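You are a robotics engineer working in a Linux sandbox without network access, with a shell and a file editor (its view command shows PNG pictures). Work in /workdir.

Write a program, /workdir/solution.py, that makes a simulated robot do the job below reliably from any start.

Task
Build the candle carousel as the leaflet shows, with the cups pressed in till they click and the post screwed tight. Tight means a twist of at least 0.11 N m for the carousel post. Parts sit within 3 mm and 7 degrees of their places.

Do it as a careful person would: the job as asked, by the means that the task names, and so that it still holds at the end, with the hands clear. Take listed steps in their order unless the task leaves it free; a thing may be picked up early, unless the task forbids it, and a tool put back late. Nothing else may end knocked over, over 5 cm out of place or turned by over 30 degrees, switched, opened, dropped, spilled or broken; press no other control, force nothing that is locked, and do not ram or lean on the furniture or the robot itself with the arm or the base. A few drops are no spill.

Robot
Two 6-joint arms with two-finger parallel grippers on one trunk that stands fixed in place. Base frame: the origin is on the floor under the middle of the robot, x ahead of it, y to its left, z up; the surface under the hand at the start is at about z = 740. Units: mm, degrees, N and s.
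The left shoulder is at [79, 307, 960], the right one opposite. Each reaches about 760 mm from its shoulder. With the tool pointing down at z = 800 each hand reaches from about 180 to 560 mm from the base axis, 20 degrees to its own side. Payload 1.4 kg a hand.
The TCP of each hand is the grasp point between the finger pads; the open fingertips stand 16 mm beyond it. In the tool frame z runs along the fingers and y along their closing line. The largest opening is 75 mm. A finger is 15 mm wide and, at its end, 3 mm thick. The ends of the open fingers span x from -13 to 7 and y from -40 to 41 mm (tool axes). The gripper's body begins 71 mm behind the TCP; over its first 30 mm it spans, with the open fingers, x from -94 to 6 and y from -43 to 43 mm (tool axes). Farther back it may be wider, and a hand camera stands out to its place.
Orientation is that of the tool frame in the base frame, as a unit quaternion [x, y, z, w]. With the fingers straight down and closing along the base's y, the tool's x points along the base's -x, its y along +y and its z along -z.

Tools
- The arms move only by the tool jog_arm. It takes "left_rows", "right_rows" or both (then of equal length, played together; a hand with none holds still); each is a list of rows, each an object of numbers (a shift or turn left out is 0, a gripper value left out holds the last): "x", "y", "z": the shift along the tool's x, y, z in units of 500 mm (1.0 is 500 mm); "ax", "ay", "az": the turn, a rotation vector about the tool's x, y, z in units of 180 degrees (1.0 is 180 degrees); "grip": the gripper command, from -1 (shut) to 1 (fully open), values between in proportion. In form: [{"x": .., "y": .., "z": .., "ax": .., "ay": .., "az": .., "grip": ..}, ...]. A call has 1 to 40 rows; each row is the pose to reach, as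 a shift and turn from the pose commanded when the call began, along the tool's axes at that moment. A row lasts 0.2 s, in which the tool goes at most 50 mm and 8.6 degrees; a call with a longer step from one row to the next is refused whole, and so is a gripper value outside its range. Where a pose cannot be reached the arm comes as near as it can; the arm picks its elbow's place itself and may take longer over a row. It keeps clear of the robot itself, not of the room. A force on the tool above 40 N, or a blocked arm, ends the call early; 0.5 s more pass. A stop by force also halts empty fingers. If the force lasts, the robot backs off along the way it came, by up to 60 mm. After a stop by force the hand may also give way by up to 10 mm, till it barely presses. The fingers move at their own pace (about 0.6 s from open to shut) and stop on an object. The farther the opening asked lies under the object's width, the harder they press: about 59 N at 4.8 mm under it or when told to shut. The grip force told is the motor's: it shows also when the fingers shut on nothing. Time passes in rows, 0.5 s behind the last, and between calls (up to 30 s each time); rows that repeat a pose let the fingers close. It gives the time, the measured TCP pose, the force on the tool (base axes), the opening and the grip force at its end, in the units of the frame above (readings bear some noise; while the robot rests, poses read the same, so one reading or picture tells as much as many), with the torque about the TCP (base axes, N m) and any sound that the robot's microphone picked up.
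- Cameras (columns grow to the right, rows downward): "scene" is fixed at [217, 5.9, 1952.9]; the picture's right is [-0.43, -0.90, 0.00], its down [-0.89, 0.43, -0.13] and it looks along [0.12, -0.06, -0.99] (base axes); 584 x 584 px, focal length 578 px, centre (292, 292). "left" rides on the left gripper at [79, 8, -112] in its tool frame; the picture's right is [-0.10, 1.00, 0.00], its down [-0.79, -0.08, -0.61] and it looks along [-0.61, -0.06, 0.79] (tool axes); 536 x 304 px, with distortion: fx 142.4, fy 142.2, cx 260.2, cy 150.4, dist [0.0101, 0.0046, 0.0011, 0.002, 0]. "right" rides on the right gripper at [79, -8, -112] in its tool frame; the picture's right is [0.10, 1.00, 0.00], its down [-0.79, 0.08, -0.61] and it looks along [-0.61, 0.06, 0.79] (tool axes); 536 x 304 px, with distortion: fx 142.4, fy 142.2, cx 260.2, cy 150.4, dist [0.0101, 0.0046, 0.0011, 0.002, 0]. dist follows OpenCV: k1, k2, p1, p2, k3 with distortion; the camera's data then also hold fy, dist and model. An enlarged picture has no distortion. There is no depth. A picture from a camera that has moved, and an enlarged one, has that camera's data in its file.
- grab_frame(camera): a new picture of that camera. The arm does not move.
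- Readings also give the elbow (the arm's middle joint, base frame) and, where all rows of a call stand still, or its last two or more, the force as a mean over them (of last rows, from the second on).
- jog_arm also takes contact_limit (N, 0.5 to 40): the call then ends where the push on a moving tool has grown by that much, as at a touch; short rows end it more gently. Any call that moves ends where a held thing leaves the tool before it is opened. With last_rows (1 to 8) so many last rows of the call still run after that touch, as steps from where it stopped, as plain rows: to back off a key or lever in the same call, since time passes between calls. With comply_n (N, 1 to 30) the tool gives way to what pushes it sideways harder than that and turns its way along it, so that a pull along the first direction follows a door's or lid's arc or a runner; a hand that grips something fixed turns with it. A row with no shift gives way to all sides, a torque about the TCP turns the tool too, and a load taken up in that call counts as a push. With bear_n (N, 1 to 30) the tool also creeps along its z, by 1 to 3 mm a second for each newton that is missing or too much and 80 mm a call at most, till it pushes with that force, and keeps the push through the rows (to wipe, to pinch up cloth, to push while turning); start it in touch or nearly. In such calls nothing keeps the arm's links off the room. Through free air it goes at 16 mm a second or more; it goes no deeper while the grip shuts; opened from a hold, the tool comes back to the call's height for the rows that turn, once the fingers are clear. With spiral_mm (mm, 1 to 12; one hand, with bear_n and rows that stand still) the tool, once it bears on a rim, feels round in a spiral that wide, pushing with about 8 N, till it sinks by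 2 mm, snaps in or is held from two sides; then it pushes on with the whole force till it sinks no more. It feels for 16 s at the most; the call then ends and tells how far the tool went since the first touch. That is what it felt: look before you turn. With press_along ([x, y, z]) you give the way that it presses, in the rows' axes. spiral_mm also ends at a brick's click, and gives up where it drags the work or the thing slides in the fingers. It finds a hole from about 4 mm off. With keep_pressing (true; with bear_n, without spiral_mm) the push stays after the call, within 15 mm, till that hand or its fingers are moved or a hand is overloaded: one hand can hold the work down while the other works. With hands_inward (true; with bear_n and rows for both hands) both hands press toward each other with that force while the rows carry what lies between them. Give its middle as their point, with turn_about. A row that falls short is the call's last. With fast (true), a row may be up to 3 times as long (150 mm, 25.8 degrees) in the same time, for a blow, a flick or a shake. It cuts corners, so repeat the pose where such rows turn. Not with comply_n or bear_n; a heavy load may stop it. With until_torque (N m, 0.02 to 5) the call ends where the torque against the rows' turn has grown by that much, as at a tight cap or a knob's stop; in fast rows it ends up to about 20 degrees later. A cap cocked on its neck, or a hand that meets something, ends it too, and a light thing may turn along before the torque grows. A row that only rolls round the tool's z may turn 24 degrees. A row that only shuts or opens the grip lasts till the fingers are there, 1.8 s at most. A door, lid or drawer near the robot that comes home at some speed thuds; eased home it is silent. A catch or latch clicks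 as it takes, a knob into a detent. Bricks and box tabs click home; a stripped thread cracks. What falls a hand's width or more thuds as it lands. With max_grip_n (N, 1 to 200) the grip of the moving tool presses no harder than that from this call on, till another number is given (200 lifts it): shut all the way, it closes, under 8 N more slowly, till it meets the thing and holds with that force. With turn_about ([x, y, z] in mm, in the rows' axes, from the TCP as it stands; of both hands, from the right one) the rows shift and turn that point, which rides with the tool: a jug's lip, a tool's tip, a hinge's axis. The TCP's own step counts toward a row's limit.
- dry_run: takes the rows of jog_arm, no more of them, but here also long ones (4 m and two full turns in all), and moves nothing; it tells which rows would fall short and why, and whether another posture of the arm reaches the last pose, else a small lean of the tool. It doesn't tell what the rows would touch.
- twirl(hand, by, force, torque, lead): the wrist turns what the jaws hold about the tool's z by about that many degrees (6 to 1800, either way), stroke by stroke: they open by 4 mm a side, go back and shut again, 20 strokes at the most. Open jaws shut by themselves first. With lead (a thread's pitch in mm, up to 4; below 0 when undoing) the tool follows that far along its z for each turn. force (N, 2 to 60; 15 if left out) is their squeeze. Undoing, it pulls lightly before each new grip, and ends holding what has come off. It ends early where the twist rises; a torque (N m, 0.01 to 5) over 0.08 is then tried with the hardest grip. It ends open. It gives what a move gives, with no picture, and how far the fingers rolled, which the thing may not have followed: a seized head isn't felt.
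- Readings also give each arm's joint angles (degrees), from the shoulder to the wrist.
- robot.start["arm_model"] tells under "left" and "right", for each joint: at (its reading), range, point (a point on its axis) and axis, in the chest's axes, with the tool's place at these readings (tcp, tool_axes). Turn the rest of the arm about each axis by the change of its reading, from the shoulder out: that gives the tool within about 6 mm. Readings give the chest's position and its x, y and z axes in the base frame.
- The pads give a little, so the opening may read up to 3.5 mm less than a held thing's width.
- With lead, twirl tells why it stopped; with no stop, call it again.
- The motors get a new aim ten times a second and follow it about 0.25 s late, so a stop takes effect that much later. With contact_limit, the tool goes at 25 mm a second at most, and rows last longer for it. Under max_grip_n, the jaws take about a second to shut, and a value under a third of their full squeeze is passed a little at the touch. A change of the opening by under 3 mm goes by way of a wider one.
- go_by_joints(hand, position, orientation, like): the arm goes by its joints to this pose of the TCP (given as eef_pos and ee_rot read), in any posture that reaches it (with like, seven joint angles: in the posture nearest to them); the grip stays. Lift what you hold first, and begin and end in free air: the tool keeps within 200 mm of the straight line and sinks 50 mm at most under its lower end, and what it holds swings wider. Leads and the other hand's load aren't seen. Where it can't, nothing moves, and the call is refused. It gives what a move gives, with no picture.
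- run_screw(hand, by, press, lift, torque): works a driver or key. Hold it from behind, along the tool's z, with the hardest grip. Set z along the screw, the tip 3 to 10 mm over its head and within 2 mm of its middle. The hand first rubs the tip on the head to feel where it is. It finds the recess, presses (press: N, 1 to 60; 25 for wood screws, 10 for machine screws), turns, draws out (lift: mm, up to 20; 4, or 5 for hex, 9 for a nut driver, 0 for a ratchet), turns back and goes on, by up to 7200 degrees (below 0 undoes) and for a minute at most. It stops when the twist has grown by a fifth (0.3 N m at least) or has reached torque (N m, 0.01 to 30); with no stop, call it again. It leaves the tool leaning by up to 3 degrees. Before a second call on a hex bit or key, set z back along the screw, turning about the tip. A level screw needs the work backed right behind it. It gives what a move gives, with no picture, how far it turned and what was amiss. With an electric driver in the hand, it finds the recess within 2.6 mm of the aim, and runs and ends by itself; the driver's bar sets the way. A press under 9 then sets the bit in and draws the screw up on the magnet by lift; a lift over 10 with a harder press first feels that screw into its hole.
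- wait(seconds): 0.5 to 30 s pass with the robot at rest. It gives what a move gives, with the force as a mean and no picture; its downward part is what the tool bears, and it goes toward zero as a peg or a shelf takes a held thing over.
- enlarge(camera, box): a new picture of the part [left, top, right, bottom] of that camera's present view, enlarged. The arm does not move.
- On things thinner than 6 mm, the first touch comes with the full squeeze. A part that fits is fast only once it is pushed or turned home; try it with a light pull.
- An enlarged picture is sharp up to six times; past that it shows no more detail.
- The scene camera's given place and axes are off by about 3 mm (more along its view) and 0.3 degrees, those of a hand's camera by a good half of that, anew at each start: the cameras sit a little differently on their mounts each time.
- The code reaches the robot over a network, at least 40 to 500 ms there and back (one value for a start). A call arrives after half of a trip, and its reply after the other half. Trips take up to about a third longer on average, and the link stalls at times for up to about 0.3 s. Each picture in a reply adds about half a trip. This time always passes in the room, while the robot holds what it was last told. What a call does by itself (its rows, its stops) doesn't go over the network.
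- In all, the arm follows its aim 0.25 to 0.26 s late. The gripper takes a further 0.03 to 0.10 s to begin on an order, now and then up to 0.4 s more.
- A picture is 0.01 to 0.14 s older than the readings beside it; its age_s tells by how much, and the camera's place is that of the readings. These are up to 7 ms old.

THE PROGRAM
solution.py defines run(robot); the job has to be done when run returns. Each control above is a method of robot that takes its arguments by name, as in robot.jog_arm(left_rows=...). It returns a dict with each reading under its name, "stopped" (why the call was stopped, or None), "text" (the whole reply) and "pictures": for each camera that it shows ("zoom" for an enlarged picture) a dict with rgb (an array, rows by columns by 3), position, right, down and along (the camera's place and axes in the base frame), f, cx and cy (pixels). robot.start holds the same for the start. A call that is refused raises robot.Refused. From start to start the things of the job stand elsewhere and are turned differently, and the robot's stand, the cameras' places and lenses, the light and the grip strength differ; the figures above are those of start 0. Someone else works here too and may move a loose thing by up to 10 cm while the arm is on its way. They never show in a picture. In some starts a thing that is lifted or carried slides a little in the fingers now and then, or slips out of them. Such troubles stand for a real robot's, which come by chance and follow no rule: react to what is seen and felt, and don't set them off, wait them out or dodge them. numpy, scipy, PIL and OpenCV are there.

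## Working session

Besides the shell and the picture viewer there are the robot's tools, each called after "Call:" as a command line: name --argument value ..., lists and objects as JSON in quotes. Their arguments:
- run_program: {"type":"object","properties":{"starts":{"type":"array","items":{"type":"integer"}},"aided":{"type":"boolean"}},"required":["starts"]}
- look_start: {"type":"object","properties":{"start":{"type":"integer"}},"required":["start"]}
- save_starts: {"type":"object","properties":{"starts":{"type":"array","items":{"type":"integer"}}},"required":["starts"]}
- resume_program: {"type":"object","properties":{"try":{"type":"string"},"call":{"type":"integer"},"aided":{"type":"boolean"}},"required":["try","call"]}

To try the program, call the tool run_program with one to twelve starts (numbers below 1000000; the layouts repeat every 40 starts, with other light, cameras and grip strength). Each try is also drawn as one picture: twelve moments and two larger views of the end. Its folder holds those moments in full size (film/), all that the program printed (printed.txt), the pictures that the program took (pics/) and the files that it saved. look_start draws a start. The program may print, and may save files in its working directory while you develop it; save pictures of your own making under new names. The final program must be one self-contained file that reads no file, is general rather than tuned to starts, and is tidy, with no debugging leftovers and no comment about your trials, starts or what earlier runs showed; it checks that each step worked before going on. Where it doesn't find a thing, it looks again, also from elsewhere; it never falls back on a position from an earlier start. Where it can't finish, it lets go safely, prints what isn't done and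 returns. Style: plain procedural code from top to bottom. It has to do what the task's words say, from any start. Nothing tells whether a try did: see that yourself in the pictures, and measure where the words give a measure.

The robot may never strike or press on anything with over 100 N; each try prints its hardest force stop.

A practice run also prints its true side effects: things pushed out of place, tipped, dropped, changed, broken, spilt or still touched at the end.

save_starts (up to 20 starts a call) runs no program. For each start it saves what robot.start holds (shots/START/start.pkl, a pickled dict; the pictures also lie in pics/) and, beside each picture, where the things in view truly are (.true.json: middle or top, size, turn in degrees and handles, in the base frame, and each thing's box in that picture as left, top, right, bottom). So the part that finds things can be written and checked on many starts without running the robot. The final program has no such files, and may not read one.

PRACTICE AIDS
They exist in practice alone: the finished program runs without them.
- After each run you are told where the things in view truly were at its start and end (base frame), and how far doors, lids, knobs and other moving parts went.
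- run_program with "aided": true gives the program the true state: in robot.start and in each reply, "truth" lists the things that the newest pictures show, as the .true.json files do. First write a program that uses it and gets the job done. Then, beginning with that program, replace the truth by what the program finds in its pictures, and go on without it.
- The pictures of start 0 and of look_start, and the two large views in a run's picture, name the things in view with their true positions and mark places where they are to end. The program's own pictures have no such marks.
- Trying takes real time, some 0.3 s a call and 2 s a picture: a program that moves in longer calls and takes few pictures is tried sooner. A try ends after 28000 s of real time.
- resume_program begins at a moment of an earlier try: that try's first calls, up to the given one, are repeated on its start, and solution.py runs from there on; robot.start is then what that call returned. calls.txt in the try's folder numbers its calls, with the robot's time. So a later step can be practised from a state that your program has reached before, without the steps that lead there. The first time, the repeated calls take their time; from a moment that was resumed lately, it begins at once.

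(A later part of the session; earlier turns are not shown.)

```bash
cd /workdir; cat src/5_survey.py
```

```text
# ---------------------------------------------------------------- finding the things

def resting(height, pitch=0.0, roll=0.0):
    return shift(z=TABLE + height) @ turn(Y, pitch) @ turn(X, roll)


ALL_ROUND = np.arange(0.0, 360, 12)
# How each kind can lie on the table, the likeliest way first, and the turns that look different.
RESTING = {
    "base": [(resting(BASE_HEIGHT), np.arange(0.0, 90, 7.5))],
    "full rack": [(resting(0), np.arange(0.0, 360, 6))],
    "candle rack": [(resting(0), np.arange(0.0, 360, 6))],
    "vane rack": [(resting(0), np.arange(0.0, 180, 4))],
    "hub": [(resting(17), np.arange(0.0, 60, 7.5)), (resting(26.4, 143), ALL_ROUND[::2]), (resting(27, 180), [0])],
    "cup": [(resting(12), [0]), (resting(16, 180), [0]), (resting(13.3, 45.5), ALL_ROUND[::2]),
            (resting(16.1, 116), ALL_ROUND[::2])],
    "candle": [(resting(6.5, 90), ALL_ROUND), (resting(0), [0])],
    "post": [(resting(10, 90), np.arange(0.0, 360, 6)), (resting(0), [0])],
    "vane": [(resting(*way), ALL_ROUND) for way in ((6.2, -4.2, -76.9), (7, -8.3, 90), (18.5, 6.7, 144.5), (26, 0, 0),
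                                                    (11.5, 11, 10), (12, -20, -35), (22, 15, -70), (7, -8.3, -90))],
}
# The colour that gives each kind away, its height, its least area, and how far it may lie from the middle.
CLUES = {"base": ("brown", 20, 7000, 45), "hub": ("brown", 20, 1500, 25), "cup": ("brass", 15, 150, 18),
         "candle": ("red", 8, 150, 25), "post": ("wood", 10, 1000, 50), "vane": ("steel", 15, 130, 32),
         **dict.fromkeys(("full rack", "candle rack", "vane rack"), ("wood", 25, 2500, 90))}
GOOD_FIT = 0.55


def corners_of(thing):
    return put(thing["pose"], MODELS[thing["kind"]]["corners"])


def resting_ways(kind, place, around):
    """How a thing of this kind may lie at a place: only vanes and what has fallen lie in more than one way."""
    if kind not in state["fallen"] and kind != "vane":
        return RESTING[kind][:1]
    levels = [0.0] + [height for support, height in (("base", BASE_HEIGHT), ("vane rack", 26), ("candle rack", 28))
                      if kind in state["fallen"] and model_gaps(place[None, None], np.zeros(1), placed(
                          [thing for thing in around if thing["kind"] == support]))[0] < 20]
    return [(shift(z=level) @ rest, yaws) for level in levels for rest, yaws in RESTING[kind]]


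def recognise(kind, picture, place, around, reach=None, ways=None):
    """The pose and quality of the best fitting thing of this kind near a place."""
    model, best = MODELS[kind], (None, 0.0)
    for rank, (rest, yaws) in enumerate(ways or resting_ways(kind, place, around)):
        turns = turn(Z, np.array(yaws, float))
        middles = put(turns @ rest, [model["middle"]])[:, 0]
        poses = shift(*(on_level(picture, project(picture, [place])[0], middles[0, 2]) - middles).T) @ turns @ rest
        loose = (3, 1.5, 1.5) if tilt_of(rest) < 1 and kind != "base" else (8, 6, 6)
        spread, search = (15, 15, *loose, 15), 2.5 + model["radius"] / 12
        for guess in match(model, poses, picture, reach or CLUES[kind][3], around)[:2]:
            pose, quality = fit(model, guess, picture, spread, search, around)
            if kind in ("base", "hub") and tilt_of(pose) < 15 and 0.3 < quality < 0.85:
                pose, quality = max((fit(model, turned, picture, spread, search / 2, around) for turned in pose @ turns),
                                    key=lambda result: result[1])
            if quality - 0.05 * (rank > 0) > best[1]:
                best = pose, quality - 0.05 * (rank > 0)
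        if best[1] > 0.85:
            break
    return best


def collect(kind, count, pictures):
    """Add things of one kind that the pictures show, the best seen first, till there are this many."""
    colour, height, area, _ = CLUES[kind]
    clues = [(pixels, place, picture) for picture in pictures for pixels, place in patches(picture, colour, height, area)]
    found = []
    for _, place, picture in sorted(clues, key=lambda clue: -clue[0])[:40]:
        if all(norm(place - seen) > 22 or merit < 0.55 for merit, _, seen in found):
            pose, quality = recognise(kind, picture, place, things)
            if quality > GOOD_FIT:
                found.append((quality - 0.25 * pixel_size(picture, place), pose, place))
    model = MODELS[kind]
    for _, pose, _ in sorted(found, key=lambda entry: -entry[0]):
        middle = put(pose, [model["middle"]])[0]
        apart = all(norm(middle - middle_of(thing)) > 25 for thing in all_of(kind))
        if apart and len(all_of(kind)) < count:
            add_thing(kind, pose)
    return len(all_of(kind)) == count


def look_at(hand, point, distance, unlike=()):
    """Bring the hand's camera to where it sees a point from steeply above, and otherwise than from the given postures."""
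    bearing = np.degrees(np.arctan2(*(point - arm_root(hand)[:3, 3])[1::-1]))
    swing, tilt, off_axis, farther = grid(np.arange(-90, 91, 22.5), np.arange(-40, 51, 6), (10, 17, 24),
                                          (1, 1.1, 1.25, 1.45, 1.7))
    tools = pointing(bearing + swing, tilt)
    sight = (tools @ turn(Y, -off_axis))[:, :3, 2]
    tools[:, :3, 3] = point - sight * (distance * farther)[:, None] - put(tools, [state[hand]["mount"][:3, 3]])[:, 0]
    joints = joints_for(hand, tools)
    cost = np.degrees(np.arccos(-sight[:, 2])) + 50 * (farther - 1) + 0.15 * abs(swing) + 0.2 * off_axis
    for posture in unlike:
        cost += 80 * np.exp(-(norm(joints - posture, axis=1) / 70) ** 2)
    usable = np.flatnonzero(joint_room(hand, joints) > 5)
    gaps = gaps_at(hand, joints[usable], carried_by(hand), apart_from(state[hand]["load"])) if len(usable) else 0
    usable = usable[np.all(gaps > np.array([20, 60 if state["floor"] == TABLE else 0]), -1)]
    if not len(usable):
        raise Trouble(f"the {hand} camera cannot be brought to look there")
    best = joints[usable[np.argmin(cost[usable])]]
    park(other_hand(hand))
    travel(hand, best)
    return best


def table_pictures(round_number):
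    """Pictures that cover the table; each round looks from other places."""
    pictures = []
    for hand in HANDS:
        for x in (230, 400, 570):
            spot = np.array([x, 280 * SIDE[hand], TABLE]) + (dice.uniform(-70, 70, 3) * [1, 1.5, 0] if round_number else 0)
            seen = state.setdefault(("seen from", hand, x), [])
            seen.append(look_at(hand, spot, 340, seen[-2:]))
            pictures += [snap(hand, spot + slab((-110, 160), ys, [0])) for ys in ((-400, 30), (-30, 400))]
    return pictures


def map_table(pictures):
    """Find the table's edges, the wall beside it and the leaflet on it, from where the table's colour shows."""
    xs, ys = np.arange(60.0, 1040, 4), np.arange(-900.0, 800, 4)
    cells = np.column_stack(grid(xs, ys, [TABLE]))
    blue = np.zeros((len(xs), len(ys)), np.float32)
    for picture in pictures:
        pixels = project(picture, cells).reshape(len(xs), len(ys), 2).astype(np.float32)
        blue = np.maximum(blue, cv2.remap(picture["shares"]["table"] * (1 - picture["hidden"]), pixels, None,
                                          cv2.INTER_LINEAR))
    across, along = ys[(blue > 0.6).sum(0) > 35], xs[(blue > 0.6).sum(1) > 50]
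    state["table"] = np.array([[min(along.min(), 170), across.min()], [along.max() + 100, across.max()]])
    state["table seen"] = np.array([[along.min(), across.min()], [along.max(), across.max()]])
    state["wall"] = across.max() + 100
    foot = np.ones((21, 121), np.float32)
    foot[10:, 8:-8] = -1
    best = []
    for yaw in np.arange(-12.0, 13, 2):
        canvas = cv2.warpAffine(np.pad(foot, ((15, 15), (0, 0))), cv2.getRotationMatrix2D((60, 25), yaw, 1), (121, 51))
        _, score, _, (column, row) = cv2.minMaxLoc(cv2.matchTemplate(blue - 0.5, canvas, cv2.TM_CCORR)[100:])
        best.append((score, xs[100 + row + 25] - 6, ys[column + 60], yaw))
    _, x, y, yaw = max(best)
    add_thing("leaflet", shift(x, y, TABLE) @ turn(Z, yaw))


def find_all(wanted, pictures):
    """Collect the wanted numbers of things; while some are missing, look again from elsewhere."""
    for round_number in range(1, 5):
        if all([len(all_of(kind)) == count or collect(kind, count, pictures) for kind, count in wanted.items()]):
            return True
        if round_number < 4:
            pictures += table_pictures(round_number)
            pictures += [snap("scene", slab((x, x + 330), (y, y + 330), [TABLE])) for x in (150, 450)
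                         for y in (-690, -380, -70, 240)] if round_number == 2 else []
    return False


# ---------------------------------------------------------------- calibration

def set_up(robot):
    state.clear()
    things.clear()
    state.update(robot=robot, reading=robot.start, floor=TABLE + 232, wall=560.0, sightings=[], fallen=set(),
                 clicks=0, table=np.array([[90.0, -850], [1000, 700]]))
    state.update({"carried for": [], "last trouble": "not all parts were found"})
    for hand in HANDS:
        arm = state[hand] = dict(offsets=np.zeros(6), root=np.zeros(3), slack=np.zeros(6), push=np.zeros(6), force=None,
                                 load=None, top=None)
        arm["mount"] = arm["told mount"] = inv(tool_of(hand)) @ camera_pose(robot.start["pictures"][hand])


def calibrate_camera(hand):
    """Find where the camera really sits on the hand, from how it sees the fingertips."""
    picture = snap(hand, put(tool_of(hand), slab((-30, 6), (-48, 48), (-20, 16))))
    picture["fingers"] = []
    model = make_model(finger_solids(opening_of(hand))[:2], step=0.8)
    guesses = picture["tool"] @ shift(*grid((-2.5, 2.5), (-2.5, 2.5), [0]))
    pose, quality = max((fit(model, guess, picture, (3, 3, 3, 0.02, 0.02, 0.02), 4, prior=picture["tool"])
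                         for guess in guesses), key=lambda result: result[1])
    if quality > 0.4:
        state[hand]["mount"] = inv(pose) @ picture["eye"]
    return quality > 0.4


def solve_offsets(base):
    """Choose the offsets of the arms' joints and roots so that all sightings agree on a base that lies level.

    Someone may have moved the base between two sightings; that is assumed if it explains them far better.
    """
    hands, joints, seen = map(np.array, zip(*state["sightings"]))

    def sighted(values):
        tools = np.empty_like(seen)
        for hand, own in zip(HANDS, values[:18].reshape(2, 9)):
            tools[hands == hand] = shift(*own[6:] - state[hand]["root"]) @ tool_at(hand, joints[hands == hand] + own[:6])
        return tools @ seen

    def bases(values):
        x, y, yaw = values[18:].reshape(2, 3).T
        return shift(x, y, TABLE + BASE_HEIGHT) @ turn(Z, yaw)

    def errors(values, unmoved):
        error = inv(bases(values))[(np.arange(len(seen)) >= unmoved).astype(int)] @ sighted(values)
        error = error @ turn(Z, -90 * np.round(yaw_of(error) / 90))
        steps = np.c_[error[:, :3, 3], Rotation.from_matrix(error[:, :3, :3]).as_rotvec(degrees=True)]
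        return np.r_[3 * np.arcsinh(steps / [3, 3, 3, 1, 1, 1.3]).ravel(),
                     values[:18] / np.tile([1.5, 2, 2, 3, 3, 3, 6, 6, 5], 2)]

    start = np.ravel([np.r_[state[hand]["offsets"], state[hand]["root"]] for hand in HANDS])
    solutions = []
    for unmoved in range(len(seen)):
        ends = sighted(start)[[0, unmoved]]
        solution = least_squares(errors, np.r_[start, np.c_[ends[:, :2, 3], yaw_of(ends)].ravel()], args=(unmoved,),
                                 ftol=1e-4)
        solutions.append((solution.cost + 25 * (unmoved > 0), solution.x))
    values = min(solutions, key=lambda entry: entry[0])[1]
    log('costs', np.array([cost for cost, _ in solutions]).round())  # DEV
    for hand, own in zip(HANDS, values[:18].reshape(2, 9)):
        state[hand].update(offsets=own[:6], root=own[6:])
    base["pose"] = bases(values)[1]


def calibrate_arm(hand, base, distances):
    """Look at the base from several sides and distances, and correct the joints' readings by it."""
    postures = [joints + state[hand]["offsets"] for side, joints, _ in state["sightings"] if side == hand]
    sighted, reach = 0, 20 if postures else 50
    for distance in distances * 2 + [340] * 2:
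        postures.append(look_at(hand, base["pose"][:3, 3], max(distance, 3 * reach), postures))
        picture = snap(hand, corners_of(base), reach)
        pose, quality = recognise("base", picture, middle_of(base), others(base), reach + 25)
        reach = 15 if quality > 0.7 else 110
        if quality > 0.7:
            pose, quality = fit(MODELS["base"], pose, picture, (30, 30, 30, 10, 10, 10), 2, others(base))
            state["sightings"].append((hand, picture["joints"], inv(picture["tool"]) @ pose))
            solve_offsets(base)
            sighted += 1
        if sighted == len(distances):
            return
    if sighted < len(distances) / 2:
        raise Trouble(f"the {hand} camera does not see the base well enough")


def survey():
    """Calibrate both arms and find everything on the table."""
    for hand in HANDS:
        follow(hand, [joints_of(hand) - [0, 10, 0, 0, 0, 0]])
    for hand in HANDS:
        park(hand)
    for hand in HANDS:
        set_fingers(hand, FULL_OPENING)
        for x in (400, 300, 500):
            look_at(hand, np.array([x, 100 * SIDE[hand], TABLE]), 400)
            if calibrate_camera(hand):
                break
        else:
            raise Trouble(f"the {hand} camera does not see the fingers")
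    if not find_all({"base": 1}, [snap("right", slab((280, 680), (-300, 200), [TABLE]))]):
        raise Trouble("the base was not found")
    base = state["part"] = all_of("base")[0]
    base["done"] = True
    for hand, distances in (("right", [340, 340, 400]), ("left", [340, 340, 400, 340]), ("right", [340])):
        calibrate_arm(hand, base, distances)
    state["floor"] = TABLE + 212
    pictures = table_pictures(0)
    map_table(pictures)
    find_all({"full rack": 1, "vane rack": 1, "hub": 1, "cup": 4, "vane": 6}, pictures)
    if not all_of("full rack"):
        raise Trouble("the rack with the candles was not found")
    rack = all_of("full rack")[0]
    rack["kind"] = "candle rack"
    for kind, seat in [("post", RACKED_POST)] + [("candle", seat) for seat in RACKED_CANDLES]:
        add_thing(kind, rack["pose"] @ seat, rack)
    state["floor"] = TABLE
    for hand in HANDS[::-1]:
        calibrate_arm(hand, base, [220, 220, 260])
```

```bash
cd /workdir; cat src/6_plan.py
```

```text
# ---------------------------------------------------------------- choosing grasps

PAD = np.array([(-6, 0, 16), (4.7, 0, 16), (6.3, 0, 14), (6.3, 0, -12), (-29, 0, -12), (-8, 0, 14)])
FINGER_ROOM = 12.0      # how much wider than the part the fingers open
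REGRASP = 25.0          # the cost of putting a part down to take it another way


def pinches(kind, frame, width, floor, depth=9.5, leans=np.arange(-50, 111, 10)):
    """Grasps (tool pose, width) that close along a frame's y and lean from its -z, the fingertips above a floor."""
    tools = pointing(0, leans.astype(float)) @ shift(1, 0, -depth)
    tools = frame @ shift(z=np.maximum(0, floor - put(tools, PAD)[..., 2].min(1))) @ tools
    balls = np.vstack([finger_balls(width + 2), finger_balls(width + FINGER_ROOM), BODY_BALLS])
    gaps = model_gaps(put(tools, balls[:, :3]), balls[:, 3], [(MODELS[kind], np.eye(4))])
    return [(tool, width) for tool in tools[gaps > 0.3]]


def rod_pinches(kind, height, width):
    """From the top end, and across the rod so shallowly that it can be taken lying."""
    grasps = pinches(kind, shift(z=height), width, -20)
    for pitch, leans in ((90, np.arange(0, 61, 15)), (-90, np.arange(-60, 1, 15))):
        grasps += pinches(kind, shift(z=height) @ turn(Y, pitch), width, 1.8 - width / 2, leans=leans)
    return grasps


def vane_pinches():
    """Across the block's ends at the two corners that the blade leaves free, across its sides, and from top to peg."""
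    grasps = []
    for flip in turn(Z, np.array([0.0, 180])):
        for corner in (shift(0, -2.5, 15) @ turn(X, 35), shift(0, 2.5, 7) @ turn(X, 215)):
            grasps += pinches("vane", corner @ turn(Z, 90) @ flip, 16, -2.3, 11, np.arange(-35, 86, 7.5))
        grasps += pinches("vane", shift(-1, 0, 10) @ flip, 12, -7, leans=np.arange(-30, 61, 15))
        for rest, _ in RESTING["vane"][:2]:
            middle = put(rest, [(0, 0, 3)])[0]
            grasps += pinches("vane", inv(rest) @ shift(*middle[:2], TABLE + 5) @ flip, 31, -3.5, 12, np.arange(-10, 51, 15))
    return grasps


GRASPS = {
    "base": pinches("base", shift(z=8), 7.4, -5.5, leans=np.arange(-30, 51, 10)),
    "post": rod_pinches("post", 146, 20),
    "cup": pinches("cup", shift(z=8), 20.8, -6.5) + pinches("cup", shift(z=-10) @ turn(X, 180), 15.8, -3.5, 12),
    "candle": rod_pinches("candle", 48, 12.5),
    "hub": pinches("hub", shift(z=15), 22, -12) + pinches("hub", shift(z=22), 22, -6.5, leans=np.arange(-20, 41, 10)),
    "vane": vane_pinches(),
}
# How high above its goal the hand waits and looks.
HOVER = {"base": 40, "post": 62, "cup": 35, "candle": 45, "hub": 55, "vane": 35}
# The parts in the leaflet's order: how many, what they go on, their seats there, how deep they go in, how hard.
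PARTS = {
    "post": dict(count=1, support="base", seats=[shift(z=4.5)], depth=8, push=3),
    "cup": dict(count=4, support="base", seats=CUP_HOLES @ shift(z=6), depth=6, push=14),
    "candle": dict(count=4, support="cup", seats=[shift(z=2)], depth=14, push=4),
    "hub": dict(count=1, support="post", seats=[shift(z=181)], depth=30, push=5),
    "vane": dict(count=6, support="hub", seats=SOCKETS, depth=12, push=4),
}
# The ways in which parts are put on the table; a vane let go in the last way topples into the first.
PUT_DOWN = {"post": [resting(0)], "cup": [resting(12), resting(16, 180)], "candle": [resting(0)], "hub": [resting(17)],
            "vane": [rest for rest, _ in RESTING["vane"][:3]] + [resting(12, 0, -25)]}


def rate(hand, tools, width, hover, around):
    """The cost of coming straight down to each of these tool poses; infinite where it cannot be done."""
    cost = np.full(len(tools), np.inf)
    balls = hand_balls(hand, width + FINGER_ROOM)
    downward = np.flatnonzero(tools[:, 2, 2] < 0.05)
    for some in np.array_split(downward, 1 + len(downward) // 1000):
        joints = joints_for(hand, shift(z=np.array([0, 0.45, 1]) * hover)[:, None] @ tools[some])
        room = joint_room(hand, joints).min(0)
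        some, joints, room = some[room > 3], joints[:, room > 3], room[room > 3]
        if len(some):
            gap, height = gaps_at(hand, joints.reshape(-1, 6), balls, around).reshape(3, -1, 2).min(0).T
            sight = tools[some, :3, :3] @ (state[hand]["mount"][:3, 3] - [0, 0, 10])
            slant = np.degrees(np.arccos(sight[:, 2] / norm(sight, axis=1)))
            price = (np.maximum(14 - room, 0) ** 2 / 4 + 3 * np.maximum(8 - gap, 0) + np.maximum(slant - 40, 0) ** 2 / 40
                     + (180 - tilt_of(tools[some])) ** 2 / 150 + abs(joints[0, :, 4:] - [90, 0]).sum(1) / 30)
            cost[some] = np.where((gap > 0.5) & (height > -0.3), price, np.inf)
    return cost


def rate_grasps(hand, kind, grasps, poses, around):
    """For each pose of a part and each grasp, the least cost and its tool pose; round parts may be taken from any side."""
    frames, widths = map(np.array, zip(*grasps))
    spins = turn(Z, np.arange(0.0, 1 if kind == "vane" else 360, 15))
    tools = (np.array(poses)[:, None] @ spins)[:, None] @ frames[:, None]
    cost = np.empty(tools.shape[:3])
    for width in set(widths):
        alike = tools[:, widths == width]
        cost[:, widths == width] = rate(hand, alike.reshape(-1, 4, 4), width, HOVER[kind], around).reshape(alike.shape[:3])
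    return cost.min(2), np.take_along_axis(tools, cost.argmin(2)[..., None, None, None], 2)[:, :, 0]


def done_of(kind):
    return [thing for thing in all_of(kind) if thing["done"]]


def free_seats(kind):
    """The supports and seat numbers that wait for a part of this kind; vanes go in clockwise, to leave room for the hand."""
    def taken(support, number):
        return any(part["on"] is support and part["seat"] == number for part in done_of(kind))

    seats = [(support, number) for support in done_of(PARTS[kind]["support"]) for number in range(len(PARTS[kind]["seats"]))
             if not taken(support, number)]
    return [(hub, number) for hub, number in seats if kind == "vane" and taken(hub, (number + 1) % 6)] or seats


def seat_pose(kind, support, number):
    return support["pose"] @ PARTS[kind]["seats"][number]


def rate_seats(hand, part, grasps):
    kind = part["kind"]
    return rate_grasps(hand, kind, grasps, [seat_pose(kind, *seat) for seat in free_seats(kind)], others(part))


def rate_finishes(part):
    """For each hand and grasp, the least cost of seating the part, and the turn of the hub that this takes."""
    turns = np.arange(-180.0, 180, 15) if part["kind"] == "vane" else np.zeros(1)
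    support = all_of(PARTS[part["kind"]]["support"])[0]
    pose, costs = support["pose"], []
    for degrees in turns:
        relocate(support, pose @ turn(Z, degrees))
        costs.append([rate_seats(hand, part, GRASPS[part["kind"]])[0].min(0) for hand in HANDS])
    relocate(support, pose)
    costs = np.array(costs) + np.where(turns == 0, 0, 8 + abs(turns) / 30)[:, None, None]
    return costs.min(0), turns[costs.argmin(0)]


def free_spots(thing, radius):
    """Places on the table with this much room all round, once the thing is away."""
    spots = np.column_stack(grid(np.arange(220.0, 600, 20), np.arange(-500.0, 501, 20), [TABLE + 10]))
    low, high = state["table seen"]
    spots = spots[np.all((spots[:, :2] > low + radius) & (spots[:, :2] < high - radius), 1)]
    return spots[model_gaps(spots[:, None], np.zeros(1), placed(apart_from(thing)), radius) >= radius]


def stretch(hand, points, easy):
    """A rough cost of working at each of these points; up to the easy distance from the shoulder it is nothing."""
    distance = norm((points - arm_root(hand)[:3, 3])[..., :2], axis=-1)
    return (np.maximum(distance - easy, 0) ** 2 + np.maximum(300 - distance, 0) ** 2) / 400


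def crowding(spots, point):
    """A rough cost of having the carousel and a loose part this close together."""
    return np.maximum(190 - norm((spots - point)[:, :2], axis=1), 0) ** 2 / 100


def table_poses(part):
    """Poses for putting a part down, by way of lying, at free spots that are handy for one arm or both."""
    kind = part["kind"]
    spots, chosen = free_spots(part, MODELS[kind]["radius"] + 30), []
    if not len(spots):
        raise Trouble("there is no room on the table")
    left, right = (stretch(hand, spots, 330) for hand in HANDS)
    common = norm(spots - middle_of(part), axis=1) / 100 + crowding(spots, all_of("base")[0]["pose"][:3, 3])
    for cost in [left, right, left + right] * 2:
        chosen.append(spots[np.argmin(cost + common + 1000 * sum(norm(spots - spot, axis=1) < 100 for spot in chosen))])
    poses = turn(Z, np.arange(0.0, 360, 20 if kind == "vane" else 360)) @ np.array(PUT_DOWN[kind])[:, None]
    middles = put(poses, [MODELS[kind]["middle"]])
    poses = shift(*np.moveaxis((np.array(chosen) - middles)[..., :2], -1, 0)) @ poses[:, :, None]
    return poses.reshape(len(poses), -1, 4, 4)


def rate_detours(part, finishes):
    """The cost of going on from each grasp by way of the table, the table poses, and the cost from each of these."""
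    kind, poses = part["kind"], table_poses(part)
    reach = np.array([rate_grasps(hand, kind, GRASPS[kind], poses.reshape(-1, 4, 4), others(part))[0] for hand in HANDS])
    detours = finishes
    for _ in range(4):
        onward = (reach + np.minimum(finishes, detours)[:, None]).min((0, 2)).reshape(poses.shape[:2])
        if kind == "vane":
            onward[-1] = onward[0] + 10
        detours = REGRASP + (reach + onward.reshape(-1, 1)).min(1)
    return detours, poses.reshape(-1, 4, 4), onward.ravel()


def grounded(part):
    """A part's pose, with the small error in height taken out if it lies on the table."""
    gap = corners_of(part)[:, 2].min() - TABLE
    return shift(z=-gap if gap < 4 else 0) @ part["pose"]


def plan_pick(part):
    """The hand, grasp and width to take a part with, and how far to turn the hub before that."""
    grasps, pose = GRASPS[part["kind"]], grounded(part)
    picks, tools = map(np.array, zip(*(rate_grasps(hand, part["kind"], grasps, [pose], others(part)) for hand in HANDS)))
    picks = picks[:, 0] + dice.uniform(0, 6 * part["failures"] + part["moves"] ** 2, picks[:, 0].shape)
    finishes, turns = rate_finishes(part)
    onward = finishes
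    if np.min(picks + finishes) > picks.min() + REGRASP + 15:
        onward = np.minimum(finishes, rate_detours(part, finishes)[0])
    if not np.isfinite(picks + onward).any():
        raise Trouble(f"no way was found to take the {part['kind']} to its place")
    side, k = np.unravel_index(np.argmin(picks + onward), picks.shape)
    degrees = turns[side, k] if onward[side, k] == finishes[side, k] else 0
    log('plan', part["kind"], HANDS[side], k, 'pick %.0f onward %.0f finish %.0f best pick %.0f best finish %.0f' % (picks[side, k], onward[side, k], finishes[side, k], picks.min(), finishes.min()), 'turn', degrees, 'tilts', round(180 - tilt_of(tools[side, 0, k])), round(180 - tilt_of(grasps[k][0])))  # DEV
    return HANDS[side], inv(pose) @ tools[side, 0, k], grasps[k][1], degrees


def plan_delivery(hand):
    """Where to take the part in the hand: its pose there, and the seat, or None if it must go by way of the table."""
    arm = state[hand]
    part, grasp = arm["load"], [(inv(arm["in hand"]), arm["width"])]
    costs, tools = rate_seats(hand, part, grasp)
    costs = costs[:, 0] + dice.uniform(0, 6 * part["failures"], len(costs))
    best = costs.argmin()
    log('seat costs', costs.round())  # DEV
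    if costs[best] + 40 * arm["misses"] > 60:
        _, poses, onward = rate_detours(part, rate_finishes(part)[0])
        table_costs, table_tools = rate_grasps(hand, part["kind"], grasp, poses, others(part))
        table_costs = table_costs[:, 0] + np.minimum(onward, 1000) + REGRASP
        spot = table_costs.argmin()
        log('table cost', table_costs[spot].round(), 'onward', onward[spot].round(), poses[spot][:3, 3], yaw_of(poses[spot]).round(), tilt_of(poses[spot]).round())  # DEV
        if table_costs[spot] + 15 < costs[best] + 40 * arm["misses"]:
            return table_tools[spot, 0] @ arm["in hand"], None
    if not np.isfinite(costs[best]):
        raise Trouble(f"no way was found to put the {part['kind']} anywhere")
    return tools[best, 0] @ arm["in hand"], free_seats(part["kind"])[best]


def plan_stroke(thing, degrees):
    """The hand and the row of grasps round a thing's axis that turn it by this much, or as far as is comfortable."""
    kind = thing["kind"]
    spins = turn(Z, np.arange(0.0, 360, 5) * np.sign(degrees))
    options = [(hand, grasp, width) for hand in HANDS for grasp, width in GRASPS[kind] if tilt_of(grasp) > 125]
    costs = np.array([rate(hand, thing["pose"] @ spins @ grasp, width, HOVER[kind], others(thing))
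                      for hand, grasp, width in options])
    choices = []
    for steps in range(min(3, round(abs(degrees) / 5)), round(abs(degrees) / 5) + 1):
        worst = np.max([np.roll(costs, -k, 1) for k in range(steps + 1)], 0)
        choices.append((worst.min() + 12 * abs(degrees) / 5 / steps, steps, *np.unravel_index(worst.argmin(), worst.shape)))
    cost, steps, option, first = min(choices)
    if not np.isfinite(cost):
        raise Trouble(f"the {kind} cannot be turned where it stands")
    hand, grasp, width = options[option]
    return hand, np.roll(spins, -first, 0)[:steps + 1] @ grasp, width


def plan_carry(base):
    """Hand, grasp, width, hover and goal for taking the carousel to where the arms work better; None if it stands well."""
    spots = np.vstack([base["pose"][:3, 3], free_spots(base, 110)])
    costs = []
    for kind in PARTS:
        costs += [np.min([stretch(hand, spots, 390) + stretch(hand, middle_of(part), 500) for hand in HANDS], 0)
                  for part in all_of(kind) if not part["done"]]
    costs = np.mean(costs, 0) + norm((spots - spots[0])[:, :2], axis=1) / 100
    costs += sum(crowding(spots, middle_of(vane)) for vane in all_of("vane")) / 2
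    kind = "post" if done_of("post") else "base"
    for k in np.argsort(costs)[:10]:
        if costs[k] < costs[0] - 5:
            goal = shift(*(spots[k] - spots[0])[:2]) @ base["pose"]
            around = others(*done_of("post"))
            rated = [rate_grasps(hand, kind, GRASPS[kind], [base["pose"]], around) for hand in HANDS]
            ends = [rate_grasps(hand, kind, GRASPS[kind], [goal], apart_from(base)) for hand in HANDS]
            total = np.array([start[0][0] + end[0][0] for start, end in zip(rated, ends)])
            if total.min() < 80:
                side, g = np.unravel_index(total.argmin(), total.shape)
                grasp = inv(base["pose"]) @ rated[side][1][0, g]
                return HANDS[side], grasp, GRASPS[kind][g][1], HOVER[kind], ends[side][1][0, g] @ inv(grasp)
    return None
```

```bash
cd /workdir; cat src/7_hands.py
```

```text
# ---------------------------------------------------------------- watching the work

def find(thing, picture, reach=5.0, turns=()):
    """The pose and quality with which a thing shows in a picture, near where it is expected or turned by these angles."""
    pose = thing["pose"]
    level = thing["kind"] not in ("vane", "candle") and tilt_of(pose) < 4 and (thing["done"] or not thing["on"])
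    prior = shift(*pose[:3, 3]) @ turn(Z, yaw_of(pose)) if level else pose
    spread = (4, 4, 1, 0.15, 0.15, 2) if level else (4, 4, 1, 1.5, 1.5, 2)
    guesses = [prior] + [prior @ turn(Z, degrees) for degrees in turns]
    guesses += list(shift(*ring(reach - 3, count=6).T) @ prior) if reach > 5 else []
    return max((fit(MODELS[thing["kind"]], guess, picture, spread, 5, others(thing)) for guess in guesses),
               key=lambda result: result[1])


def measure(thing, picture, reach=5.0, turns=()):
    """Correct a thing's pose by a picture, and with it that of the carousel if it is built in; tells whether it shows."""
    pose, quality = find(thing, picture, reach, turns)
    if quality > GOOD_FIT:
        if thing["done"]:
            relocate(root_of(thing), shift(*(pose - thing["pose"])[:3, 3]) @ root_of(thing)["pose"])
        relocate(thing, pose)
    return quality > GOOD_FIT


def sight(hand, thing, reach=5.0, turns=()):
    if state[hand]["load"]:
        relocate(state[hand]["load"], load_pose(hand))
    if not measure(thing, snap(hand, corners_of(thing), reach + 3), reach, turns):
        thing["unsure"] = True
        raise Trouble(f"the {thing['kind']} is not where it was seen")


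def load_pose(hand):
    return tool_of(hand) @ state[hand]["in hand"]


def holds(hand):
    return -4.5 < opening_of(hand) - state[hand]["width"] < 2


def sight_load(hand):
    """Find how the part sits between the fingers; it may have slid along them or turned about their closing line."""
    arm = state[hand]
    part = arm["load"]
    relocate(part, load_pose(hand))
    picture = snap(hand, corners_of(part), 12)
    pads = picture["tool"] @ shift(z=10)
    results = []
    for x, z, pitch in zip(*grid((0, -5, 5), (0, -5, 5), (0, -10, 10))):
        guess = pads @ shift(x, 0, z) @ turn(Y, pitch) @ shift(z=-10) @ arm["in hand"]
        pose, quality = fit(MODELS[part["kind"]], guess, picture, (2, 0.6, 2, 1, 3, 1.5), 3, with_riders(part)[1:], pads)
        results.append((quality - 0.03 * bool(results), pose))
    quality, pose = max(results, key=lambda result: result[0])
    if quality < GOOD_FIT or not holds(hand):
        raise Trouble(f"the {part['kind']} does not show between the fingers")
    arm["in hand"] = inv(picture["tool"]) @ pose
    relocate(part, pose)


def view(thing, distance, again=False):
    """Bring a free hand's camera over a thing; again means from elsewhere than the last times, or with the other hand."""
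    middle = middle_of(thing)
    hands = [hand for hand in HANDS if not state[hand]["load"]]
    earlier = thing["views"] = thing["views"][-3:] if again else []
    hand = min(hands, key=lambda hand: stretch(hand, middle, 330) + 25 * sum(side == hand for side, _ in earlier))
    earlier.append((hand, look_at(hand, middle, distance, [joints for side, joints in earlier if side == hand])))
    return hand


def match_riders(thing, picture, step):
    """Turn the base or the hub to where it fits a picture best together with the cups or vanes in it."""
    solids = list(MODELS[thing["kind"]]["solids"])
    riders = [rider for rider in things if rider["on"] is thing and rider["kind"] in ("cup", "vane")]
    for rider in riders:
        solids += moved(MODELS[rider["kind"]]["solids"], inv(thing["pose"]) @ rider["pose"])
    model, turns = make_model(solids, MODELS[thing["kind"]]["holes"], 3.0), np.arange(0.0, 360, step)
    around = others(thing, *[rider for one in riders for rider in with_riders(one)])
    fits = [fit(model, thing["pose"] @ turn(Z, degrees), picture, (4, 4, 2, 0.5, 0.5, 5), 6, around) for degrees in turns]
    best = np.argmax([quality for _, quality in fits] + 0.05 * (turns == 0))
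    relocate(thing, thing["pose"] @ turn(Z, yaw_of(inv(thing["pose"]) @ fits[best][0])))


def look_for(thing, reach, again=False):
    """Look at a thing from close by, and search for it this far round where it is thought to be."""
    kind, pose = thing["kind"], thing["pose"]
    picture = snap(view(thing, 130 + MODELS[kind]["radius"] + 1.3 * reach, again), corners_of(thing), reach)
    if thing["on"]:
        if kind == "hub":
            match_riders(thing, picture, 10)
        return measure(thing, picture, 10)
    yaws = np.array(RESTING[kind][0][1], float)
    ways = [(shift(*-pose[:2, 3]) @ pose, yaws - yaws[len(yaws) // 2])]
    ways += resting_ways(kind, middle_of(thing), apart_from(thing)) if len(with_riders(thing)) == 1 else []
    pose, quality = recognise(kind, picture, middle_of(thing), apart_from(thing), reach, ways)
    if quality > GOOD_FIT:
        relocate(thing, pose)
        if kind == "base" and 0 < len(done_of("cup")) < 4:
            match_riders(thing, picture, 90)
    return quality > GOOD_FIT


def search_table(thing):
    """Look all over the table for a thing that is not near where it was."""
    kind, riders = thing["kind"], with_riders(thing)
    pictures = table_pictures(0)
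    things[:] = others(*riders)
    try:
        found = find_all({kind: len(all_of(kind)) + 1}, pictures)
        pose = things.pop()["pose"] if found else thing["pose"]
    finally:
        things.extend(riders)
    relocate(thing, pose)
    return found


def come_loose(part):
    """Note that a part is out of its place with all that sat on it, and may lie any way round."""
    for rider in with_riders(part):
        rider.update(on=None, seat=None, done=False, unsure=True)
        state["fallen"].add(rider["kind"])


def inspect(thing):
    """Find a thing's pose anew; one that has gone is searched for round about, then all over the table."""
    found = look_for(thing, 20)
    if not found and thing["on"]:
        inspect(root_of(thing))
        found = thing["fast"] or look_for(thing, 20, True) or look_for(thing, 20, True)
        if not found:
            come_loose(thing)
    if not found:
        found = look_for(thing, 20, True) or look_for(thing, 130) and look_for(thing, 20)
    if not found:
        state["fallen"].add(thing["kind"])
        found = (look_for(thing, 130, True) or search_table(thing)) and look_for(thing, 20)
    if not found:
        raise Trouble(f"a {thing['kind']} was not found")
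    thing["unsure"] = False


def sits_well(hand, part):
    """Whether the camera shows a part in its seat, from where the hand is or else from other places."""
    kind = part["kind"]
    mark, within = (root_of(part), 6) if kind == "hub" else (part["on"], 3)
    for attempt in range(4):
        if attempt:
            hand = view(part, 190, attempt > 1)
        if measure(mark, snap(hand, corners_of(mark), 13), 10):
            goal = seat_pose(kind, part["on"], part["seat"])
            relocate(part, goal @ turn(Z, yaw_of(inv(goal) @ part["pose"])) if kind != "vane" else goal @ DROOP)
            pose, quality = find(part, snap(hand, corners_of(part)), 8)
            error = inv(goal) @ pose
            log('sits', kind, 'q %.2f' % quality, error[:3, 3], 'tilt %.1f' % tilt_of(error))  # DEV
            if quality > GOOD_FIT and norm(error[:3, 3]) < within and tilt_of(error) < 7:
                return True
    return False


# ---------------------------------------------------------------- taking and placing

def approach(hand, part, grasp, width, hover):
    """Bring the open fingers round a part, correcting by the camera on the way down."""
    park(other_hand(hand))
    set_fingers(hand, width + FINGER_ROOM)
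    travel(hand, joints_for(hand, shift(z=hover) @ part["pose"] @ grasp))
    sight(hand, part, 10)
    state[hand].update(width=width, hover=hover, top=tool_of(hand)[2, 3])
    settle(hand, shift(z=hover - 4) @ part["pose"] @ grasp, 3, 25)
    settle(hand, shift(z=14) @ part["pose"] @ grasp, 3)
    sight(hand, part)
    settle(hand, part["pose"] @ grasp, 1.0)


def rise(hand):
    """Go straight up to the height from which the hand came down."""
    top, state[hand]["top"] = state[hand]["top"], None
    if top is not None:
        move(hand, shift(z=max(0.0, top - tool_of(hand)[2, 3])) @ tool_of(hand))


def clasp(hand, part):
    set_fingers(hand, 0)
    if not holds(hand):
        raise Trouble(f"the fingers missed the {part['kind']}")


def unclasp(hand):
    relax(hand)
    state[hand]["load"] = None
    set_fingers(hand, state[hand]["width"] + FINGER_ROOM)


def pick(hand, part, grasp, width, hover):
    approach(hand, part, grasp, width, hover)
    clasp(hand, part)
    part.update(on=None, seat=None)
    state[hand].update({"load": part, "in hand": inv(grasp), "misses": 0})
    rise(hand)
    sight_load(hand)


def bring_over(hand, goal):
    arm = state[hand]
    park(other_hand(hand))
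    travel(hand, joints_for(hand, shift(z=arm["hover"]) @ goal @ inv(arm["in hand"])))
    arm["top"] = tool_of(hand)[2, 3]
    sight_load(hand)


def set_down(hand, goal):
    """Put the part in the hand on the table."""
    arm = state[hand]
    part = arm["load"]
    bring_over(hand, goal)
    settle(hand, shift(z=8) @ goal @ inv(arm["in hand"]), 2.5, 12)
    move(hand, goal @ inv(arm["in hand"]), 3.0, 1.5)
    relocate(part, shift(*(load_pose(hand) - goal)[:2, 3]) @ goal)
    part["moves"] += 1
    unclasp(hand)
    rise(hand)


def peek(hand, post):
    """The hub in the hand hides the post, so hold it aside for a look."""
    arm = state[hand]
    above = shift(z=arm["top"] - tool_of(hand)[2, 3]) @ tool_of(hand)
    asides = above @ shift(y=np.array([-80.0, 80]))
    move(hand, above)
    move(hand, asides[rate(hand, asides, arm["width"], 0, others(arm["load"])).argmin()])
    sight(hand, post["on"], 10)
    sight(hand, post)
    move(hand, above)


def line_up(hand, support, seat, height, within, reach=5.0):
    """Hold the part this high above its seat, correcting by what the camera shows of its support."""
    for attempt in range(4):
        if support["kind"] != "post":
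            sight(hand, support, reach)
        elif not attempt:
            peek(hand, support)
        goal = support["pose"] @ shift(z=height) @ seat
        error = as_step(inv(goal) @ load_pose(hand))
        if norm(error[:2]) < within and abs(error[2]) < 3 and norm(error[3:]) < 2:
            return
        move(hand, goal @ inv(state[hand]["in hand"]))


def push_home(hand, part, goal):
    """Lower the part into its seat and press it; tells whether it went in, as a cup shows by its click."""
    kind, clicks = part["kind"], state["clicks"]
    depth, push = PARTS[kind]["depth"], PARTS[kind]["push"]
    move(hand, goal @ inv(state[hand]["in hand"]), 3.0, 0.0)
    for force in (push, 1.8 * push):
        drive(hand, [], 3.0, force)
        height = load_pose(hand)[2, 3] - goal[2, 3] + ARM_FLEX * force
        log('pushed', kind, force, 'height %.1f' % height, 'clicks', state["clicks"] - clicks, state["reading"][hand + "_contact_force"])  # DEV
        part["fast"] = kind == "cup" and state["clicks"] > clicks
        if part["fast"] or kind != "cup" and -8 < height < min(depth / 2, 5):
            return True
    return -8 < height < 1.5


def insert(hand, goal, support, number):
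    """Put the part in the hand into a seat; if it catches on the rim, lift it and try again a little aside."""
    arm = state[hand]
    part = arm["load"]
    kind, seat = part["kind"], inv(support["pose"]) @ goal
    low = PARTS[kind]["depth"] + 7
    bring_over(hand, goal)
    line_up(hand, support, seat, arm["hover"] - 4, 2.5, 10)
    for aside in shift(*np.vstack([np.zeros((2, 3)), ring(2.0, count=4)]).T):
        move(hand, support["pose"] @ shift(z=low) @ seat @ inv(arm["in hand"]))
        sight_load(hand)
        line_up(hand, support, aside @ seat, low, 0.8)
        if push_home(hand, part, support["pose"] @ aside @ seat):
            unclasp(hand)
            relocate(part, support["pose"] @ seat)
            part.update(on=support, seat=number, done=kind != "post")
            rise(hand)
            return
        relax(hand)
    arm["misses"] += 1
    support["unsure"] = True
    raise Trouble(f"the {kind} does not go into its seat")


def stroke(hand, thing, grasps, force, **options):
    """Take hold of a thing, turn it along a row of grasps and let go; gives why the turn was stopped, if it was."""
    clasp(hand, thing)
    tools = thing["pose"] @ grasps
    path = joints_for(hand, shift(*(tool_of(hand) - tools[0])[:3, 3]) @ tools)
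    if not np.all(joint_room(hand, path) > 0):
        raise Trouble("out of the arm's reach")
    drive(hand, path[1:3], 4.0, force)
    stopped = follow(hand, path[3:], 4.0, force, **options)
    unclasp(hand)
    return stopped


def screw(post):
    """Turn the post home stroke by stroke, pressing so that the base stays put, till the twist rises twice running."""
    base = post["on"]
    hand, grasps, width = plan_stroke(post, -200)
    log('strokes', hand, len(grasps), tilt_of(grasps[0]))  # DEV
    approach(hand, post, grasps[0], width, HOVER["post"])
    tight = 0
    for _ in range(3 + 450 // len(grasps)):
        yaw = yaw_of(base["pose"])
        stopped = stroke(hand, post, grasps, 14.0, until_torque=0.18)
        if stopped and "torque" not in stopped:
            raise Trouble(f"the {hand} arm was stopped: {stopped}")
        sight(hand, base, 8, np.arange(-45.0, 45, 7.5))
        slip = wrap(yaw_of(base["pose"]) - yaw)
        tight = tight + 1 if stopped or abs(slip) > 10 else 0
        post["pose"] = post["pose"] @ turn(Z, -slip)
        sight(hand, post)
        height = (post["pose"] - base["pose"])[2, 3]
        log('stroke', 'stopped' * bool(stopped), 'slip %.1f' % slip, 'height %.1f' % height)  # DEV
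        if tight >= 2 and height < 2:
            post.update(pose=base["pose"].copy(), done=True, fast=True)
            rise(hand)
            return
        path = joints_for(hand, post["pose"] @ grasps)
        if not np.all(joint_room(hand, path) > 0):
            raise Trouble("out of the arm's reach")
        drive(hand, path[np.argmin(norm(path - joints_of(hand), axis=1))::-1], 20.0)
        sight(hand, post)
        settle(hand, post["pose"] @ grasps[0], 1.5)
    raise Trouble("the post does not get tight")


def turn_hub(hub, degrees):
    hand, grasps, width = plan_stroke(hub, degrees)
    approach(hand, hub, grasps[0], width, HOVER["hub"])
    hub["unsure"] = True
    if stroke(hand, hub, grasps, 0.0):
        raise Trouble("the hub does not turn")
    relocate(hub, hub["pose"] @ grasps[-1] @ inv(grasps[0]))
    hub["unsure"] = False
    rise(hand)
    sight(hand, hub, 5, (-8, 8))
```

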